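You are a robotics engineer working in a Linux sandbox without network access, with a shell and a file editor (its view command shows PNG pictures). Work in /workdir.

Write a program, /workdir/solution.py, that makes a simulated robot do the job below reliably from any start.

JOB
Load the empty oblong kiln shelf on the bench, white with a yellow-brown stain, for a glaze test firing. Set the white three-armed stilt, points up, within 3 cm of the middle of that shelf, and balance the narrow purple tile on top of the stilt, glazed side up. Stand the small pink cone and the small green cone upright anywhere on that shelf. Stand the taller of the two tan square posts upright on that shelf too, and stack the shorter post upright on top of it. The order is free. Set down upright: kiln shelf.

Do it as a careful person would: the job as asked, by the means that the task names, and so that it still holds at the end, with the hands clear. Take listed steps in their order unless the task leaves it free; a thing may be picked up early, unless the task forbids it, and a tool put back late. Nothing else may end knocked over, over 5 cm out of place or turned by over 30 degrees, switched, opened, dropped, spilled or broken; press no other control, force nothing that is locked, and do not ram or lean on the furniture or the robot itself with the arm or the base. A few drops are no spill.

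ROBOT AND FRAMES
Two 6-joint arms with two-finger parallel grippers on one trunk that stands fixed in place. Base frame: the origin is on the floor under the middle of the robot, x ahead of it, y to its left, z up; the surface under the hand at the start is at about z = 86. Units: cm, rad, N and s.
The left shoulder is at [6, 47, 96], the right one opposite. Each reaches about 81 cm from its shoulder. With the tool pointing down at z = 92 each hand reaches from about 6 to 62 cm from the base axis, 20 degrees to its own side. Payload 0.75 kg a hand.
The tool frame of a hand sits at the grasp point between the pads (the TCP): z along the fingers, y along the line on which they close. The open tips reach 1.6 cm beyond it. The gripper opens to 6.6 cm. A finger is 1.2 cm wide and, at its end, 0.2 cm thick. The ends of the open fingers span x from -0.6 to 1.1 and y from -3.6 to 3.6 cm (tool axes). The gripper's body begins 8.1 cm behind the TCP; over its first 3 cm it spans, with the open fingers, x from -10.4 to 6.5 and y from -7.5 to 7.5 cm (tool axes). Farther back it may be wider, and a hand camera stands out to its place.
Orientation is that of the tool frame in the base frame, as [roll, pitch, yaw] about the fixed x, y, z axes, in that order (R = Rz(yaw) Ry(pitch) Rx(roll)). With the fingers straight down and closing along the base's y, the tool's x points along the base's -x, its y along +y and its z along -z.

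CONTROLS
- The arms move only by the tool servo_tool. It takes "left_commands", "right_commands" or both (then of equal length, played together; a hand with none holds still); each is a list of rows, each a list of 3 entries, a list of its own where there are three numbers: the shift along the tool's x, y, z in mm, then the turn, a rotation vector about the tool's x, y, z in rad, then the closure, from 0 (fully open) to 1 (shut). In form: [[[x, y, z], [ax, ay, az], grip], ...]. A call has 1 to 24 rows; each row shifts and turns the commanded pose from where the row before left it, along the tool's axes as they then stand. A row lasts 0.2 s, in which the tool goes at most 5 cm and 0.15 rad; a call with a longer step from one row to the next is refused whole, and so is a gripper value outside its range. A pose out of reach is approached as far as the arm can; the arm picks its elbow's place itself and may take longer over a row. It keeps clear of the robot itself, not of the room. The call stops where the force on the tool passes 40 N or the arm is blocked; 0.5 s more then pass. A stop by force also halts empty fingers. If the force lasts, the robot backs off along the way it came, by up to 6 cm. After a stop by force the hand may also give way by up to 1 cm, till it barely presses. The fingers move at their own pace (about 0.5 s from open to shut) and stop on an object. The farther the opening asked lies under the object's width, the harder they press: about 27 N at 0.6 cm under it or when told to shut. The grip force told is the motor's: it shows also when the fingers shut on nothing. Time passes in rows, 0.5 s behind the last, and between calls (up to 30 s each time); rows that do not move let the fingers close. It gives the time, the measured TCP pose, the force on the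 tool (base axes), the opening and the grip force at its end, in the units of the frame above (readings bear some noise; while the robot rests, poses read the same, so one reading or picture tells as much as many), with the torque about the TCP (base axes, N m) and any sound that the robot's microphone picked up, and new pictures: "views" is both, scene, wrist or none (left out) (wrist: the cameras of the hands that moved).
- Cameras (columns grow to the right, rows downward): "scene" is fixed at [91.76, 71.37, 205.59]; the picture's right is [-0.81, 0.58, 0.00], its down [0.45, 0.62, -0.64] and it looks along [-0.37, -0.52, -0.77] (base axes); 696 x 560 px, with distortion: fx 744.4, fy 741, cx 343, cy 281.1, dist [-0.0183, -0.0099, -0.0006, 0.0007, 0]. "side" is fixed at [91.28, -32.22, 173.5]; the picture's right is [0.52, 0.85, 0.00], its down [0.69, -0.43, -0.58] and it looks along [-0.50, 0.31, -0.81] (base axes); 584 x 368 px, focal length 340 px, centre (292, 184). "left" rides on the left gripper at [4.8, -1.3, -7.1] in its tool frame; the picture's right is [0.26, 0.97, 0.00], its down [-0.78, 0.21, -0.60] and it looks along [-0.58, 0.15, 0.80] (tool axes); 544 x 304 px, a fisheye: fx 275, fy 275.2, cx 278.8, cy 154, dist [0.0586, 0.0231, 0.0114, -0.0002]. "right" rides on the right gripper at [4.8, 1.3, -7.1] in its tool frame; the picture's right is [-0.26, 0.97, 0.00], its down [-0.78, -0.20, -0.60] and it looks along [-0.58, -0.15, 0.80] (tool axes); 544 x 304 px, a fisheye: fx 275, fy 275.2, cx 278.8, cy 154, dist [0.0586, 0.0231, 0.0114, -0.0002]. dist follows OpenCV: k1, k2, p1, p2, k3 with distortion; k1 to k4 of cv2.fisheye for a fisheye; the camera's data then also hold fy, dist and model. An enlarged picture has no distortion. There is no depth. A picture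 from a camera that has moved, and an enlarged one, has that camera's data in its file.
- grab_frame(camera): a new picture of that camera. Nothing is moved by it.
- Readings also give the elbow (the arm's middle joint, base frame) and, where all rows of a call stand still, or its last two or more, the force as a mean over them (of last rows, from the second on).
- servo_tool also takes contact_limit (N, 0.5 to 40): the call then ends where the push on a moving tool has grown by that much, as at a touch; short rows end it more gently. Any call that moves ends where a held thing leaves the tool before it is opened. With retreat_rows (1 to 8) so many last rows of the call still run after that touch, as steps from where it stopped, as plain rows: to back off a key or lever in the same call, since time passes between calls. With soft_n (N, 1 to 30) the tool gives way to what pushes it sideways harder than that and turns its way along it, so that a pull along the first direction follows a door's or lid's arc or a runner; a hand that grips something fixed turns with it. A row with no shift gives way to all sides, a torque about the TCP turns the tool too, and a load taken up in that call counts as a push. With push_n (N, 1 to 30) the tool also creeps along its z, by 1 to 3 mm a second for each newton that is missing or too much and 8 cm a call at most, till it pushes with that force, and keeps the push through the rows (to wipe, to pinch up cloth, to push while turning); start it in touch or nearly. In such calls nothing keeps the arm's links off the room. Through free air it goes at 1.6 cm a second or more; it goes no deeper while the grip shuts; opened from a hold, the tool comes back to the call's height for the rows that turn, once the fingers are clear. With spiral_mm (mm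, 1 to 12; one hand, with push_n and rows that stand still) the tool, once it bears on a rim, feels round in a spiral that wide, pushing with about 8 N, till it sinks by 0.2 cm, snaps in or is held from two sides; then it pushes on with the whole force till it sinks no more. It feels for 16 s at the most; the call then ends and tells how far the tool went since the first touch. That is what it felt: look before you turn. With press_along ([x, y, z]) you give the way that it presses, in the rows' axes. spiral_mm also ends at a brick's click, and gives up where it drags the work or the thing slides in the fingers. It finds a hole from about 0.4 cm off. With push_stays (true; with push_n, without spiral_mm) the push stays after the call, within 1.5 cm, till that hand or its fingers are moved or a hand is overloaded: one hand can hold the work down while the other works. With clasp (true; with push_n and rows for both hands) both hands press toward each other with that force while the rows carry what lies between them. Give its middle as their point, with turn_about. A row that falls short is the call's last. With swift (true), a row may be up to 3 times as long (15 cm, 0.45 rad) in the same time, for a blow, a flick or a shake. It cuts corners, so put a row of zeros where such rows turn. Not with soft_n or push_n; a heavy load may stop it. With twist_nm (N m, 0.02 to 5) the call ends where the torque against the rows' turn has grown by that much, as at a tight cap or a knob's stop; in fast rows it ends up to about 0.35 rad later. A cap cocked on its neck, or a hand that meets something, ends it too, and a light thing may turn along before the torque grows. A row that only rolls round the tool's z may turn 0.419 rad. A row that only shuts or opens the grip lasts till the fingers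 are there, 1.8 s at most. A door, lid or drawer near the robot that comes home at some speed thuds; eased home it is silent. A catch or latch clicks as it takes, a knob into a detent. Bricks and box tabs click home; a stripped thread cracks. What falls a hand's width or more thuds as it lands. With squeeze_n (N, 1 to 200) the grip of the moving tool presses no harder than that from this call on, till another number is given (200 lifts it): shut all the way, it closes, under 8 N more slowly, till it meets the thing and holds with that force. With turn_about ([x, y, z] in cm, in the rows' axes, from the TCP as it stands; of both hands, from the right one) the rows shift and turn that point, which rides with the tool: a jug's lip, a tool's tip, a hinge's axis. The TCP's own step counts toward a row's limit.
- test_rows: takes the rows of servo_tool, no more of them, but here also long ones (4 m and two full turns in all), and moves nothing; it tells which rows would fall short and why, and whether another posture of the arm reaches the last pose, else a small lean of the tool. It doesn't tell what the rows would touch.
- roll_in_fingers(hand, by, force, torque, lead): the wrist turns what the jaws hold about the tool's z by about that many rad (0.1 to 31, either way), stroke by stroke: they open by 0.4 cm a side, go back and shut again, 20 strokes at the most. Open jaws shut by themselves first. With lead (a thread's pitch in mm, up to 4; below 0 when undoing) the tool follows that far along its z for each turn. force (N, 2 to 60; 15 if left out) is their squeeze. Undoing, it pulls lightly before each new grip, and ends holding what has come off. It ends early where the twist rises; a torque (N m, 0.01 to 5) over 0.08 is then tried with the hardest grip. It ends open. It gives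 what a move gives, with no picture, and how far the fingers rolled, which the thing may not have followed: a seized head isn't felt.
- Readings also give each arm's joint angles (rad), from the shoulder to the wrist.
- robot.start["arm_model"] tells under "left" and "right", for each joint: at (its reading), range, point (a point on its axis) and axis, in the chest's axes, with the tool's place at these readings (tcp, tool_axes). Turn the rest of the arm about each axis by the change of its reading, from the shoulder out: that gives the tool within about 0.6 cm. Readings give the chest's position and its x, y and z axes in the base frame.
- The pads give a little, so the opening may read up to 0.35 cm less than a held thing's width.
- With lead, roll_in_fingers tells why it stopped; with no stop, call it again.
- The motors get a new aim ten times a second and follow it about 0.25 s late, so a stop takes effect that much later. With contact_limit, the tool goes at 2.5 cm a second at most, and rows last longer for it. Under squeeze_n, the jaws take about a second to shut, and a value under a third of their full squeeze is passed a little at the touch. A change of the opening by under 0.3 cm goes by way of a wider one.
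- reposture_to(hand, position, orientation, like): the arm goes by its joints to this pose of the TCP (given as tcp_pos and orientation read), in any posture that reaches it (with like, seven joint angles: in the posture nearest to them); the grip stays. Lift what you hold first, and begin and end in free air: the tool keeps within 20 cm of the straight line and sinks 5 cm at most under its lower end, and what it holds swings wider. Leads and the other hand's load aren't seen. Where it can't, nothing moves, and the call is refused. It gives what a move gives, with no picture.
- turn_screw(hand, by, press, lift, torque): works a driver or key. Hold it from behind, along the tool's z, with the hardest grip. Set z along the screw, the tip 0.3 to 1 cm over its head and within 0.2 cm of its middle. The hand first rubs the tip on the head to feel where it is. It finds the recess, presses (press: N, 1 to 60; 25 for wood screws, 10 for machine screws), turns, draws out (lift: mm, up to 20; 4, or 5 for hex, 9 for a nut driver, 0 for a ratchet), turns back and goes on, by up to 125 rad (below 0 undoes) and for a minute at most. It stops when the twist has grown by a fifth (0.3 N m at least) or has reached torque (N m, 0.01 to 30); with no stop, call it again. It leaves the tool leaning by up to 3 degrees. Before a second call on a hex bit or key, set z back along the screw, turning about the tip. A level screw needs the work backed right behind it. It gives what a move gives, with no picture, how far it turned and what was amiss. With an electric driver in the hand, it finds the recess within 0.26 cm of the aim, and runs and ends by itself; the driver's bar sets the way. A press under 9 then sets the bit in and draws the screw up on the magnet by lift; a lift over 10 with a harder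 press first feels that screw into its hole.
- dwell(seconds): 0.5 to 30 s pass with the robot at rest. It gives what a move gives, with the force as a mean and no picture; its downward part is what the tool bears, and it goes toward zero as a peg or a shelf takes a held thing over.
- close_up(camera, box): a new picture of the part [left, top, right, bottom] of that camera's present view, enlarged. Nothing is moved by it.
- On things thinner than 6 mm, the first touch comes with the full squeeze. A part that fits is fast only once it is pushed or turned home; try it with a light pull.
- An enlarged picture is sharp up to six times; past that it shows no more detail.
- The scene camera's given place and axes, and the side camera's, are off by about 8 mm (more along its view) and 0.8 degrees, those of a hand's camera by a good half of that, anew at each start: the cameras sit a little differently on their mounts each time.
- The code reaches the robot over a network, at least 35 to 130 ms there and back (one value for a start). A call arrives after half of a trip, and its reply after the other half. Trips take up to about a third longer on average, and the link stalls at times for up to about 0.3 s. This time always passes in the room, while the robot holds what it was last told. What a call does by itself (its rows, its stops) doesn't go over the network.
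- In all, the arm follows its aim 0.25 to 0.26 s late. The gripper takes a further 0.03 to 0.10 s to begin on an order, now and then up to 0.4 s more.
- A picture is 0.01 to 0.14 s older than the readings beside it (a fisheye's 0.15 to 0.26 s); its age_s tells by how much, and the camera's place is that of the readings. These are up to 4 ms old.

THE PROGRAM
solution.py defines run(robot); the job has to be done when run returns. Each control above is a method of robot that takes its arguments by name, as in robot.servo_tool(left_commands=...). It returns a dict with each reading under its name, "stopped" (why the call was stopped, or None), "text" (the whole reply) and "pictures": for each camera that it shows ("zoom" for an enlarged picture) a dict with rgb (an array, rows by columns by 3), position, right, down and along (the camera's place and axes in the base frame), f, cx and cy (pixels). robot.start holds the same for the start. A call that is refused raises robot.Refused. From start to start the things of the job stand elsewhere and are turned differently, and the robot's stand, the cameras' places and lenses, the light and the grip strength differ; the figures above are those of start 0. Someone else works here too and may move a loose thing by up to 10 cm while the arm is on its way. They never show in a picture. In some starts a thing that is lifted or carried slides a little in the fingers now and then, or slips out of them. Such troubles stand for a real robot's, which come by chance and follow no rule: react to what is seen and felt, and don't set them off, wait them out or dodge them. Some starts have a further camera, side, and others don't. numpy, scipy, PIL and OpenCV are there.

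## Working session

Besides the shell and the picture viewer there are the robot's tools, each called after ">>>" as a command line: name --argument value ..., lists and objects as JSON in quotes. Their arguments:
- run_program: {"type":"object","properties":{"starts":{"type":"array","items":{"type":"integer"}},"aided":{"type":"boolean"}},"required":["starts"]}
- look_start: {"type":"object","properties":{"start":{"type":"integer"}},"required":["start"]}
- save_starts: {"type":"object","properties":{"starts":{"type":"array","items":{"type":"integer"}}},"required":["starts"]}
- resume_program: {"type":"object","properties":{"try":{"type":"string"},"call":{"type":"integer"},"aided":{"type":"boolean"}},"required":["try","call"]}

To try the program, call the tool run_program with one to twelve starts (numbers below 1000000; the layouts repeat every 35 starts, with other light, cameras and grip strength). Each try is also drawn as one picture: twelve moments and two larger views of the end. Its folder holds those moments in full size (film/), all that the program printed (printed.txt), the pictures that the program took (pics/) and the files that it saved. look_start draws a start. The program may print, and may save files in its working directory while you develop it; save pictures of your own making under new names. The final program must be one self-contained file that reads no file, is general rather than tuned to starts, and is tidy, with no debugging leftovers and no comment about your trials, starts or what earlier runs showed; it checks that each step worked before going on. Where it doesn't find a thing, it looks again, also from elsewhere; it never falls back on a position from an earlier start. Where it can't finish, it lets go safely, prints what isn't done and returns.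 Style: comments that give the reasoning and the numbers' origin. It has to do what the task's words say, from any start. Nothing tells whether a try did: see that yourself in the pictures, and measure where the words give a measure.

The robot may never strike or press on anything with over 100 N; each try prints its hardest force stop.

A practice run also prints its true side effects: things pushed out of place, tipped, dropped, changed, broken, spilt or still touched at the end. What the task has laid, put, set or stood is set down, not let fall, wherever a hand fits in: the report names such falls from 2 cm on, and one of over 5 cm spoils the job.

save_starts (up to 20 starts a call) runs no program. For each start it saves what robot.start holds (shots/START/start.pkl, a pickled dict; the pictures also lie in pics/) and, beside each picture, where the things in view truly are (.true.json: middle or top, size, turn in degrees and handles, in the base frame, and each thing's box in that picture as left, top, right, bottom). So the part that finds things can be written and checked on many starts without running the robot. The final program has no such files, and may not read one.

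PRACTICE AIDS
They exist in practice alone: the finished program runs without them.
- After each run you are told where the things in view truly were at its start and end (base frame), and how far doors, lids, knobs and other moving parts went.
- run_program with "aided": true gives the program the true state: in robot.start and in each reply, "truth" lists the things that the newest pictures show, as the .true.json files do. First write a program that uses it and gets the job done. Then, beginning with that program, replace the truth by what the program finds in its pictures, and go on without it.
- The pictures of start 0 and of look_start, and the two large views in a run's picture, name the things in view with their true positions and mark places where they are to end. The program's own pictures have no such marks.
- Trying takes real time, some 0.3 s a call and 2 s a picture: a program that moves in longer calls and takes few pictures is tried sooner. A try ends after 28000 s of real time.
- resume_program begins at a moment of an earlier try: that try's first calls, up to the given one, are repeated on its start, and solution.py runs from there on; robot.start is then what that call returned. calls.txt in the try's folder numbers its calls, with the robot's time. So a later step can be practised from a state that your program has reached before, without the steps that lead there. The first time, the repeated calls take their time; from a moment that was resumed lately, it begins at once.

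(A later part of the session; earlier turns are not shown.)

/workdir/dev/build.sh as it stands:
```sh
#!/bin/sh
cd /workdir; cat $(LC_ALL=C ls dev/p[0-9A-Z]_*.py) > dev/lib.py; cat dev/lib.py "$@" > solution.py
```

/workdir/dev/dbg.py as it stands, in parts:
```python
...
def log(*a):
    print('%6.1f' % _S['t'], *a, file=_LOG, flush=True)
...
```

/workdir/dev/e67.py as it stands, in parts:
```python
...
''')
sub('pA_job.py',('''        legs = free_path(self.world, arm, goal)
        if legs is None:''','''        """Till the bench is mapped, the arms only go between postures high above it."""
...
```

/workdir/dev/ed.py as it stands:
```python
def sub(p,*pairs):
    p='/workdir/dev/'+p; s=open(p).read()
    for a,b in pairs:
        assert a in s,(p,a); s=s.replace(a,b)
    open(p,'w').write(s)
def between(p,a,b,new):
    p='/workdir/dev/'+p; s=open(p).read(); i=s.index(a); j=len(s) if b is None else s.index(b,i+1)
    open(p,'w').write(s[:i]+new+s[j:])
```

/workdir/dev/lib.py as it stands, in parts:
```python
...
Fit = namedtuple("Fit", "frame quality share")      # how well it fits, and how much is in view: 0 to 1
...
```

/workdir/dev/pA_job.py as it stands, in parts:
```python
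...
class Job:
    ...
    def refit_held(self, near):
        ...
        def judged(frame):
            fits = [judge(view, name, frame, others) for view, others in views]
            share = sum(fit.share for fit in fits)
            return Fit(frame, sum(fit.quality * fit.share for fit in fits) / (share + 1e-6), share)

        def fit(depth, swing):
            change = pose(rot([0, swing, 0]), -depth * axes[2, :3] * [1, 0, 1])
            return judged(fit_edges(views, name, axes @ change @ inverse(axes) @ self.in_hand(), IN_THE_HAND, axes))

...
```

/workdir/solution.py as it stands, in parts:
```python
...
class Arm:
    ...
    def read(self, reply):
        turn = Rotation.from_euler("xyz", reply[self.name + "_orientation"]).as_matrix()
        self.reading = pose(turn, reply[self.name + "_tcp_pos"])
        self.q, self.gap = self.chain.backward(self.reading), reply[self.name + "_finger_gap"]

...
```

```bash
cd /workdir/dev; cat > e68.py <<'E'
from ed import *
sub('pA_job.py',('''            share = sum(fit.share for fit in fits)
            return Fit(frame, sum(fit.quality * fit.share for fit in fits) / (share + 1e-6), share)
''','''            share = sum(fit.share for fit in fits)
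            # A sliver fits almost anywhere, so under a quarter in view it counts for that much less.
            return Fit(frame, sum(fit.quality * fit.share for fit in fits) / max(share, 0.25), share)
'''))
E
python e68.py; sh build.sh dev/dbg.py; cd ..; python - <<'E'
import glob,re
n=0;blind=0
for f in sorted(glob.glob('runs/02[5679]_*/log.txt')):
    for l in open(f):
        m=re.match(r'\s*([\d.]+)\s+in hand (.*?) u (.*?) n\d+ \[(.*?)\] \[(.*?)\]',l)
        if m:
            s=sum(float(x.split('/')[1]) for x in m.group(2).split()); a=list(map(float,m.group(5).split())); d=list(map(float,m.group(4).split())); n+=1
            blind+=s<0.25
            if s<0.25 or abs(a[1])>8 or max(map(abs,d))>0.9: print(f.split('/')[1],l.strip()[:150])
print(n,blind)
E
```

```text
025_start2554 127.3    in hand 0.79/0.12 0.00/0.00 u 0.79/0.12 0.00/0.00 n104 [ 0.  0. -0.] [0. 0. 0.] gap 1.08 (34.06 8.01 90.38 y32 t1.9)
025_start2665 122.4    in hand 0.91/0.13 0.00/0.00 u 0.91/0.13 0.00/0.00 n104 [-0.  0.  0.] [0. 0. 0.] gap 1.11 (30.68 8.27 88.19 y9)
025_start2665 131.3    in hand 0.95/0.13 0.00/0.00 u 0.95/0.13 0.00/0.00 n4 [-0.  0.  0.] [0. 0. 0.] gap 1.1 (32.90 8.42 90.54 y20)
025_start2776 193.4    in hand 0.90/0.11 0.00/0.00 u 0.51/0.11 0.00/0.00 n104 [0.03 0.09 0.12] [-0.55  0.71  0.96] gap 1.09 (30.97 -3.86 87.97 y88 t1.8)
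026_start2554 126.0    in hand 0.94/0.12 0.00/0.00 u 0.94/0.12 0.00/0.00 n4 [ 0. -0.  0.] [0. 0. 0.] gap 1.09 (34.15 7.59 90.33 y34 t1.9)
026_start2554 131.3    in hand 0.91/0.12 0.00/0.00 u 0.91/0.12 0.00/0.00 n104 [ 0. -0.  0.] [0. 0. 0.] gap 1.08 (37.46 7.67 91.55 y56 t1.4)
026_start2961 104.2    in hand 1.00/0.17 0.00/0.00 u 0.53/0.17 0.00/0.00 n4 [-0.18  0.08  0.05] [0.33 0.35 0.89] gap 1.12 (37.05 24.07 88.23 y7)
026_start2961 111.9    in hand 0.94/0.18 0.00/0.00 u 0.94/0.18 0.00/0.00 n4 [ 0. -0. -0.] [0. 0. 0.] gap 1.12 (47.88 22.31 90.58 y-37)
026_start3146 117.0    in hand 1.00/0.11 0.00/0.00 u 0.50/0.13 0.00/0.00 n4 [-0.21  0.08  0.06] [-0.27 -1.88 -0.02] gap 1.09 (34.55 18.45 88.11 y25 t2.0)
027_start3516 408.9    in hand 0.99/0.63 0.99/0.16 u 0.29/0.74 0.08/0.22 n74 [ 1.99 -0.01  1.12] [ 0.49  0.88 -1.41] gap 4.19 (42.84 0.93 86.40 y-1 t1.6)
029_start3812 135.1    in hand 0.67/0.14 0.00/0.00 u 0.67/0.14 0.00/0.00 n4 [ 0. -0.  0.] [0. 0. 0.] gap 1.07 (34.58 2.21 88.20 y66)
029_start3812 140.7    in hand 0.70/0.14 0.00/0.00 u 0.70/0.14 0.00/0.00 n4 [ 0. -0.  0.] [0. 0. 0.] gap 1.07 (42.31 5.81 90.31 y85)
029_start3812 512.8    in hand 0.96/0.79 1.00/0.85 u 0.24/0.71 0.22/0.84 n54 [ 0.84 -0.01  1.95] [-0.08  0.83 -0.07] gap 3.71 (51.07 43.32 88.32 y123)
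029_start3849 118.2    in hand 0.97/0.16 0.00/0.00 u 0.33/0.16 0.00/0.00 n4 [ 0.16  0.13 -0.07] [-0.55 -0.61 -0.82] gap 1.08 (31.50 7.05 88.14 y12 t0.8)
029_start3849 124.2    in hand 0.97/0.17 0.00/0.00 u 0.97/0.17 0.00/0.00 n4 [-0. -0. -0.] [0. 0. 0.] gap 1.08 (34.61 6.98 90.36 y32 t0.9)
029_start3923 287.8    in hand 0.98/0.68 1.00/0.38 u 0.76/0.72 0.63/0.32 n4 [0.12 0.01 0.35] [-1.06  8.07 -0.48] gap 2.48 (46.85 -14.63 90.15 y44 t6.7)
029_start3960 118.7    in hand 0.90/0.11 0.00/0.00 u 0.30/0.12 0.00/0.00 n104 [-0.31 -0.02  0.18] [-0.48 -0.96 -0.81] gap 1.12 (31.48 9.68 88.24 y9 t1.5)
029_start3960 128.0    in hand 1.00/0.11 0.00/0.00 u 1.00/0.11 0.00/0.00 n104 [-0. -0. -0.] [0. 0. 0.] gap 1.11 (33.94 10.08 90.50 y21 t1.8)
029_start4034 259.3    in hand 0.95/0.95 0.33/0.46 u 0.84/0.39 0.19/0.49 n56 [ 0.37 -0.03  0.41] [ 1.3  27.66  2.01] gap 1.81 (35.22 -28.30 85.42 y155 t27.4)
029_start4071 193.6    in hand 0.72/0.07 0.00/0.00 u 0.00/0.00 0.00/0.00 n104 [ 0. -0. -0.] [ -0.   -85.94  -0.  ] gap 1.08 (28.90 -4.96 91.15 y89 t86.2)
029_start4071 212.5    in hand 0.78/0.07 0.79/0.90 u 0.00/0.00 0.43/0.54 n104 [ 0.03  0.04 -0.26] [-0.1  48.06 -0.83] gap 1.08 (28.55 -4.79 87.68 y91 t48.6)
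029_start4145 122.2    in hand 0.58/0.07 0.00/0.00 u 0.58/0.07 0.00/0.00 n104 [-0. -0.  0.] [0. 0. 0.] gap 1.08 (24.62 16.44 87.95 y12)
029_start4182 153.3    in hand 0.80/0.21 0.00/0.00 u 0.16/0.17 0.00/0.00 n104 [0.74 0.   0.06] [ 0.32 15.43  1.15] gap 1.04 (28.88 10.23 86.99 y-9 t15.8)
1311 18
```

```bash
cd /workdir; ls; ls dev; grep -n "0.25" dev/p*.py | head -20
```

```text
dev
keep
keep2
pics
runs
shots
solution.py
start0
allj.pkl
an1.py
an10.py
an11.py
an12.py
an13.py
an14.py
an15.py
an16.py
an17.py
an18.py
an19.py
an2.py
an20.py
an21.py
an22.py
an23.py
an24.py
an25.py
an26.py
an27.py
an28.py
an29.py
an3.py
an30.py
an31.py
an32.py
an33.py
an34.py
an35.py
an36.py
an37.py
an38.py
an4.py
an40.py
an41.py
an42.py
an43.py
an5.py
an50.py
an51.py
an52.py
an53.py
an54.py
an55.py
an56.py
an57.py
an58.py
an6.py
an7.py
an8.py
an9.py
build.sh
cal19.pkl
cal20.pkl
cal32.pkl
cal5.pkl
clutter.pkl
dbg.py
devu.py
e50.py
e51.py
e60.py
e61.py
e62.py
e63.py
e64.py
e65.py
e66.py
e67.py
e68.py
ed.py
exp1.py
exp2.py
exp3.py
f0.txt
f1.txt
fr1.py
fr2.py
fr3.py
fr4.py
kin.py
lib.py
lib_old.py
loc11.pkl
loc20.pkl
loc21.pkl
loc29.pkl
loc31.pkl
loc7.pkl
mkset.py
mont.py
o1.txt
o2.txt
p0_base.py
p1_view.py
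p2_shapes.py
p3_shelf.py
p4_map.py
p5_find.py
p6_chain.py
p7_arm.py
p8_world.py
p9_plan.py
pA_job.py
sab.py
sab2.py
sab3.py
set11.pkl
set19.pkl
set20.pkl
set21.pkl
set29.pkl
set31.pkl
set32.pkl
set5.pkl
set7.pkl
show.py
slides.py
st
tab.py
top.py
truthcam.py
v.png
v1.png
vis0.py
dev/p2_shapes.py:21:    def __init__(self, parts, marks=(), core=(), spacing=0.25, symmetry=1, outline=True):
dev/p3_shelf.py:64:    for reach in (4.0, 3.0) * level + (2.0, 1.0, 0.4, 0.25):
dev/p4_map.py:84:    small = cv2.resize(view.rgb, None, fx=0.25, fy=0.25, interpolation=cv2.INTER_AREA)
dev/p4_map.py:126:    best = (np.exp(-(misses / 0.25) ** 2).sum(1) - 0.3 * ((steps / spread) ** 2).sum(1)).argmax()
dev/p5_find.py:24:        like = ramp(red - yellow, 0.04, 0.1) * ramp(yellow, -0.35, -0.25) * ramp(red, -0.1, -0.05)
dev/p9_plan.py:67:    fine = inside & (np.abs(waist) < 2) & (elbow > 0.68) & (elbow < 2.8) & (np.abs(forearm) < 2.2) & (wrist > 0.25)
dev/p9_plan.py:68:    cost = (np.interp(elbow, [0.68, 0.8, 1.15], [7, 1.5, 0]) + np.interp(wrist, [0.25, 0.6], [1.5, 0])
dev/p9_plan.py:418:    ways = [q[None]] + [between(q, q - angle * np.eye(6)[1]) for angle in (0.12, 0.25, 0.45)]
dev/pA_job.py:7:IN_THE_HAND = [0.8, 0.15, 0.8, 0.03, 0.25, 0.03]
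dev/pA_job.py:12:SWINGS = {**{name: np.arange(-2, 3) * 0.25 for name in THINGS},
dev/pA_job.py:13:          "stilt": np.arange(-12, 13) * 0.25, "tile": np.arange(-6, 7) * 0.1}
dev/pA_job.py:141:        arm.move(short_of(1.8), within=0.25)
dev/pA_job.py:177:            return Fit(frame, sum(fit.quality * fit.share for fit in fits) / max(share, 0.25), share)
```

```bash
cd /workdir; grep -n "def refit_held" -A95 dev/pA_job.py; cat dev/build.sh; cat dev/ed.py
```

```text
165:    def refit_held(self, near):
166-        """Sees how the thing now sits in the fingers. The scene camera shows what they hide from the hand's."""
167-        _, arm, name, grasp, _ = self.held
168-        axes = arm.tool() @ pose(np.eye(3), PINCH)
169-        far = self.world.scene(axes[:3, 3])
170-        hand = [(hand_shape(round(arm.gap, 1)), arm.tool())]
171-        views = [(near, [])] + [(far, hand + self.world.solids())] * (far is not None)
172-
173-        def judged(frame):
174-            fits = [judge(view, name, frame, others) for view, others in views]
175-            share = sum(fit.share for fit in fits)
176-            # A sliver fits almost anywhere, so under a quarter in view it counts for that much less.
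177-            return Fit(frame, sum(fit.quality * fit.share for fit in fits) / max(share, 0.25), share)
178-
179-        def fit(depth, swing):
180-            change = pose(rot([0, swing, 0]), -depth * axes[2, :3] * [1, 0, 1])
181-            return judged(fit_edges(views, name, axes @ change @ inverse(axes) @ self.in_hand(), IN_THE_HAND, axes))
182-
183-        # A post that has slid along itself still fits with its long edges, so only a near-perfect fit ends the search.
184-        best = fit(0, 0)
185-        if best.quality < 0.95:
186-            rivals = [fit(*start) for start in itertools.product(SLIDES[name], SWINGS[name])]
187-            best = better(best, rivals, max(0.06, 0.7 - best.quality))
188-        # Where most of it is hidden, a fit can drift; then only a clear gain counts.
189-        if best.quality > max(STILL_THERE, judged(self.in_hand()).quality + (0.02 if best.share > 0.3 else 0.35)):
190-            self.held = self.held._replace(grasp=Grasp(inverse(best.frame) @ arm.tool(), grasp.width))
191-
192-    def check_hold(self):
193-        """Fingers that have closed farther than the thing allows have lost it."""
194-        arm, name = self.held.arm, self.held.name
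195-        if arm.gap < self.held.grasp.width - 0.6:
196-            self.world.things[name], self.held, arm.load = self.world.at_rest(name, self.in_hand()), None, 0.0
197-            self.world.lost.add(name)
198-            raise Trouble(f"the {name} has slipped out")
199-
200-    def reroute(self, anywhere):
201-        """Plans anew for the thing as it sits in the fingers; failing all else, to a spare place.
202-
203-        Tells whether there is a way.
204-        """
205-        world, (_, arm, name, grasp, _), start = self.world, self.held, self.in_hand()
206-
207-        def move(goals):
208-            return best_put(world, arm, name, start, (grasp.tool[None], np.array([grasp.width]), np.zeros(1)), goals)
209-
210-        plan = None if anywhere else plan_thing(world, self.arms, name, start, move)
211-        if plan is None or np.isinf(plan.cost):
212-            plan = move(waiting_goals(world, name, start))
213-        if np.isfinite(plan.cost):
214-            self.held = plan
215-        return np.isfinite(plan.cost)
216-
217-    def watch_load(self, plan):
218-        """A look on the way, which was chosen for one pose of the thing in the fingers and may not suit another."""
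219-        self.watch(plan.arm)
220-        if displacement(plan.name, inverse(self.held.grasp.tool), inverse(plan.grasp.tool)) > 1.2:
221-            self.attempt = None
222-            raise Trouble(f"the {plan.name} has shifted in the fingers")
223-
224-    def carry(self, plan):
225-        """To over the goal. Before the thing crosses anything, a look tells whether it still hangs as high."""
226-        path, _ = carry_path(self.world, plan.arm, plan.name, plan.grasp, self.in_hand(), plan.goal)
227-        if path is None:
228-            raise Trouble(f"the way for the {plan.name} is barred")
229-        for leg in split_at_climbs(path):
230-            plan.arm.follow(plan.arm.posture(leg @ self.held.grasp.tool), CARRY_SPEED, 2)
231-            self.watch_load(plan)
232-
233-    def put(self, anywhere=False):
234-        world, arm, name = self.world, self.held.arm, self.held.name
235-        self.watch(arm)
236-        if not self.reroute(anywhere):
237-            self.set_down()
238-            return
239-        plan, goal = self.held, self.held.goal
240-        # A goal on another thing follows that thing as the pictures correct it.
241-        support = SUPPORT[name] if on_support(name, goal) else None
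242-        seat = goal if support is None else inverse(world.things[support]) @ goal
243-
244-        def place():
245-            return seat if support is None else world.things[support] @ seat
246-
247-        def over(height):
248-            tool = shifted(place(), height * UP) @ self.held.grasp.tool
249-            ground = gap_between(hand_shape(round(arm.gap, 1)), tool[None], grounds(world))[0]
250-            if arm.posture(tool)[2] < 0.63 or ground < -0.5:
251-                raise Trouble(f"the {name} has shifted too far in the fingers")
252-            return tool
253-
254-        self.attempt = (arm, arm.posture(over(0)))
255-        self.carry(plan)
256-        arm.move(over(hover_height(name, goal)), within=0.3)
257-        if support is not None:
258-            arm.move(over(1.6), 3.0, 0.2)
259-            self.watch_load(plan)
260-            arm.move(over(1.6), 3.0, 0.2)
#!/bin/sh
cd /workdir; cat $(LC_ALL=C ls dev/p[0-9A-Z]_*.py) > dev/lib.py; cat dev/lib.py "$@" > solution.py
def sub(p,*pairs):
    p='/workdir/dev/'+p; s=open(p).read()
    for a,b in pairs:
        assert a in s,(p,a); s=s.replace(a,b)
    open(p,'w').write(s)
def between(p,a,b,new):
    p='/workdir/dev/'+p; s=open(p).read(); i=s.index(a); j=len(s) if b is None else s.index(b,i+1)
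    open(p,'w').write(s[:i]+new+s[j:])
```

```bash
cd /workdir; grep -n "STILL_THERE" dev/p*.py | head; grep -n -i "stilt" runs/029_start4071/log.txt | head -30 | cut -c1-220
```

```text
dev/p8_world.py:12:GONE, STILL_THERE, FOUND = 0.35, 0.55, 0.68
dev/p8_world.py:214:        if fit.share > 0.3 and fit.quality > (STILL_THERE if self.knows(name) else FOUND):
dev/pA_job.py:189:        if best.quality > max(STILL_THERE, judged(self.in_hand()).quality + (0.02 if best.share > 0.3 else 0.35)):
1:   0.0       TRUTH stilt [40.  -2.7 87.2] y-9.0 t0 foot 86.0
12:  19.9    search stilt (38.24 -3.35 86.00 y111) 1.1s
16:  19.9 map 12s shelf (69.59 -11.03 86.00 y106) tall post(31.00 13.47 86.00 y46) short post(41.33 23.49 86.00 y61) stilt(38.24 -3.35 86.00 y111) tile(44.93 -27.18 86.00 y83) pink cone(29.91 -20.25 86.00 y-48) green con
26:  86.7 PLAN stilt 8.4 2s right (38.24 -3.35 86.00 y111) -> (68.47 -12.18 88.20 y135) lean 56 at [-1.05 -1.82  0.57] c43
29: 100.3    check stilt True q0.83 s1.00 [ 0.17 -0.11  0.  ] [-0.   -0.   -0.66] 
33: 106.1    check stilt True q0.90 s0.99 [0.01 0.03 0.  ] [-0.    0.    0.15] 
35: 116.3       TRUTH stilt [39.9 -2.7 87.2] y-6.0 t0 foot 86.0
37: 118.6       TRUTH stilt [40.  -2.8 89.2] y-6.0 t0 foot 87.9
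42: 119.4  replan stilt 14.8 2s right False -> (27.30 -4.00 86.00 y90) lean 57 at [-1.38 -2.21  1.42] c63
43: 128.9       TRUTH stilt [29.  -3.8 89.2] y-31.0 t1 foot 87.9
48: 136.2       TRUTH stilt [29.  -3.6 89. ] y-30.0 t0 foot 87.7
49: 137.4       TRUTH stilt [29.  -3.5 89.5] y-30.0 t0 foot 88.3
51: 139.7       TRUTH stilt [28.9 -3.6 87.7] y-30.0 t0 foot 86.4
53: 140.9       TRUTH stilt [29.  -3.6 87.2] y-30.0 t0 foot 86.0
54: 143.3       TRUTH stilt [29.1 -3.4 87.2] y-30.0 t0 foot 86.0
59: 150.1    check stilt True q0.96 s0.88 [0.07 0.04 0.  ] [-0.   -0.   -0.58] 
61: 166.1 PLAN stilt 6.0 1s right (27.37 -3.96 86.00 y89) -> (68.82 -11.25 88.20 y-45) lean 46 at [-1.35 -2.34  0.55] c83
64: 179.8    check stilt True q0.89 s1.00 [-0.12  0.09  0.  ] [0.  0.  0.1] 
68: 184.3    check stilt True q0.86 s0.75 [-0.02  0.05  0.  ] [ 0.    0.   -0.23] 
71: 192.8       TRUTH stilt [29.  -3.6 89.2] y-32.0 t1 foot 87.9
76: 193.6  replan stilt 2.3 4s right False -> (27.30 -4.00 86.00 y90) lean -40 at [-1.43 -2.35  0.46] c98
77: 206.8       TRUTH stilt [29.4 -4.  88.8] y-31.0 t43 foot 86.0
78: 211.7       TRUTH stilt [29.3 -3.8 89. ] y-29.0 t54 foot 86.0
83: 212.5 TROUBLE the stilt has shifted in the fingers c103
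87: 220.0  replan stilt 4.6 1s right False -> (27.30 -4.00 86.00 y30) lean 10 at [-1.23 -2.2  -0.02] c107
88: 231.3       TRUTH stilt [29.1 -3.7 89.3] y-60.0 t23 foot 87.1
89: 235.7       TRUTH stilt [28.5 -3.9 89.3] y-90.0 t2 foot 88.0
95: 245.4       TRUTH stilt [28.5 -3.8 87.6] y-91.0 t1 foot 86.4
97: 246.6       TRUTH stilt [28.5 -3.8 87.2] y-91.0 t1 foot 86.0
102: 254.4    check stilt True q0.98 s0.69 [ 0.1  -0.05 -0.  ] [ 0.   -0.   -1.02] 
```

```bash
cd /workdir/dev; cat > e69.py <<'EOF'
from ed import *
sub('pA_job.py',("so under a quarter in view it counts","so under an eighth in view it counts"),("max(share, 0.25), share)","max(share, 0.125), share)"))
EOF
python e69.py; cd ..; sh dev/build.sh dev/dbg.py; python -c "import ast;ast.parse(open('solution.py').read())"; sed -n 1,165p dev/pA_job.py
```

```text
# ---------------------------------------------------------------------------
# The job
# ---------------------------------------------------------------------------

TRAVEL_SPEED, CARRY_SPEED = 22.0, 11.0      # cm/s
# Between the fingers a thing can slide along the tool's x and z and swing about its y, little else.
IN_THE_HAND = [0.8, 0.15, 0.8, 0.03, 0.25, 0.03]
# The slides (cm down) and swings (rad) from which fits set out, about a centimetre apart at the far end.
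# Held by one arm, the stilt can swing all the way round.
SLIDES = {**{name: (0, 0.5) for name in THINGS},
          "tall post": np.linspace(0, 4, 7), "short post": np.linspace(0, 2.5, 5)}
SWINGS = {**{name: np.arange(-2, 3) * 0.25 for name in THINGS},
          "stilt": np.arange(-12, 13) * 0.25, "tile": np.arange(-6, 7) * 0.1}
MASSES = {"tile": 0.06, "tall post": 0.3, "short post": 0.13}       # kg, as fired clay of that size weighs
# Vantage points high over the strip of loose things: reach, bearing inward, heading beside it, lean.
VANTAGES = [(38, 0.75, 0, 0.2), (45, 0.95, -0.9, 0.5), (58, 0.6, 0.2, 0.6), (44, 0.3, 0.8, 0.3),
            (52, 1.05, 0, 0.3), (33, 0.2, 0, 0), (33, 1.15, -0.6, 0)]


def vantage(arm, reach, bearing, heading, lean, height=106):
    """The posture with the tool that far out from the shoulder; angles count toward the other arm."""
    inward = -np.sign(arm.chain.shoulder[1])
    place = arm.chain.shoulder[:2] + reach * np.array([np.cos(bearing), inward * np.sin(bearing)])
    return arm.chain.backward(pose(tool_turn(inward * (bearing + heading), lean), [*place, height]))


def parked(arm):
    """High and to the side, short of the bench's edge, where the arm hides nothing."""
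    return vantage(arm, 27, -1.0, 0, 0, 116)


class Job:
    def __init__(self, robot):
        self.world = World(robot)
        self.arms = [Arm(robot, "left"), Arm(robot, "right")]
        self.held = None        # the plan for the thing in the hand
        self.attempt = None     # the arm at work, and the posture that it is making for
        self.given_up = set()   # things that even the hands' cameras did not find

    def travel(self, arm, goal):
        """Till the bench is mapped, the arms only go between postures high above it."""
        legs = [between(arm.q, goal)] if self.world.clutter is None else free_path(self.world, arm, goal)
        if legs is None:
            raise Trouble(f"the {arm.name} arm has no free way")
        for leg in legs:
            arm.follow(leg, TRAVEL_SPEED)

    def park(self, arm):
        """Up and in first, then round."""
        goal = parked(arm)
        if not arm.in_step:
            arm.get_in_step()
        if np.abs(arm.q - goal).max() > 0.15:
            self.travel(arm, np.r_[arm.q[0], goal[1:]])
            arm.follow(between(arm.q, goal), TRAVEL_SPEED)

    def shelf_hints(self):
        """Where the shelf seems to be from the hands, one vantage point after another."""
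        for place, arm in itertools.product(VANTAGES[:3], self.arms):
            self.travel(arm, vantage(arm, *place))
            view = arm.picture()
            self.park(arm)
            yield find_shelf(view)

    def calibrate(self, arm):
        """Looks from high up till three postures have told the arm's errors."""
        arm.open_to(OPEN)
        for place in VANTAGES:
            self.travel(arm, vantage(arm, *place))
            self.world.look(arm)
            if len(arm.sightings) >= 3:
                return
        raise Trouble(f"the {arm.name} hand's camera can't tell where it is")

    def hunt(self, name):
        """Looks for a missing thing with the hands' cameras: where it was, behind the posts as the scene
        camera sees them, then all over the bench and the shelf."""
        world, eye = self.world, self.world.scene_frame[:3, 3]
        points = [world.things[name][:3, 3]] * 2 if name in world.things else []
        for post in filter(world.knows, ("tall post", "short post")):
            top = apply(world.things[post], 0.7 * SHAPES[post].height * UP)
            points.append(top + (top - eye) * (top[2] - BENCH_Z) / (eye[2] - top[2]))
        points += [np.array([35, y, BENCH_Z]) for y in (44, 22, 0, -22, -44)]
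        points += [apply(world.shelf, [x, 0, SHELF_HEIGHT]) for x in (-15, 15)]
        eyes = []
        for point in points:
            point = np.r_[point[:2], world.ground(point)]
            arm, goal = viewpoint(world, self.arms, point, eyes[-1:])
            if arm is None:
                continue
            self.park(self.arms[arm is self.arms[0]])
            self.attempt = (arm, goal)
            arm.open_to(OPEN)
            self.travel(arm, goal)
            view = world.look(arm)
            eyes.append(view.frame[:3, 3])
            if world.search(view, name, world.places(name, point, 20), [UPRIGHT] + FALLEN[name]):
                return
        self.given_up.add(name)

    def watch(self, arm):
        """A look from the hand, which corrects the things in and near it. Any that has been moved is trouble.

        Gives the names of the things that it confirmed.
        """
        world = self.world
        view, carried, seen = world.look(arm, self.held), [], []
        if self.held is not None:
            self.check_hold()
            self.refit_held(view)
            carried = [(SHAPES[self.held.name], self.in_hand())]
        for name, before in sorted(world.things.items(), key=lambda item: -item[1][2, 3]):
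            if world.knows(name) and not world.loaded(name) and np.linalg.norm((before - arm.tool())[:2, 3]) < 14:
                seen += [name] * world.refresh(view, name, carried=carried)
                if not world.knows(name) or np.linalg.norm((world.things[name] - before)[:3, 3]) > 1.2:
                    raise Trouble(f"the {name} is not where it was")
        return seen

    def gap_for(self, arm, name, frame, grasp):
        """As wide as the neighbours allow, so that a hand that strays doesn't brush the thing."""
        def cost(spare):
            tools = (frame @ grasp.tool)[None]
            return access_cost(self.world, arm, name, frame, tools, opening(grasp.width, spare))[0] + 1 / spare
        return opening(grasp.width, min((ROOM_TO_LEAVE, ROOM_TO_PICK, 1.2), key=cost))

    def pick(self, plan):
        world, arm, name, grasp = self.world, plan.arm, plan.name, plan.grasp

        def short_of(distance):
            tool = world.things[name] @ grasp.tool
            way = (withdrawn(name, world.things[name], tool) - tool)[:3, 3]
            return shifted(tool, way * min(distance / np.linalg.norm(way), 1))

        self.attempt = (arm, arm.posture(short_of(0)))
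        planned = world.things[name]
        arm.open_to(self.gap_for(arm, name, planned, grasp))
        self.travel(arm, arm.posture(short_of(np.inf)))
        seen = self.watch(arm)
        self.check_grasp(plan, planned)
        arm.move(short_of(np.inf))
        arm.move(short_of(1.8), within=0.25)
        seen += self.watch(arm)
        self.check_grasp(plan, planned)
        if name not in seen:
            raise Trouble(f"the {name} does not show from here")
        arm.move(short_of(0), 3.0, 0.15, 4)
        tool = arm.tool()
        arm.open_to(0)
        # The pads give by up to 0.35 cm.
        if not -0.5 < arm.gap - grasp.width < 0.3:
            raise Trouble(f"the fingers did not close on the {name}")
        self.held = plan._replace(grasp=Grasp(inverse(world.things.pop(name)) @ tool, grasp.width))
        arm.load = MASSES.get(name, 0.0)
        arm.move(shifted(tool, LIFT * UP), 4.0)

    def check_grasp(self, plan, planned):
        """A grasp was chosen for one pose of the thing, and may not suit a much corrected one."""
        if displacement(plan.name, self.world.things[plan.name], planned) > 1.5:
            raise Trouble(f"the {plan.name} lies otherwise than it seemed")

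    def in_hand(self):
        """Where the held thing is."""
        return self.held.arm.tool() @ inverse(self.held.grasp.tool)

    def refit_held(self, near):
```

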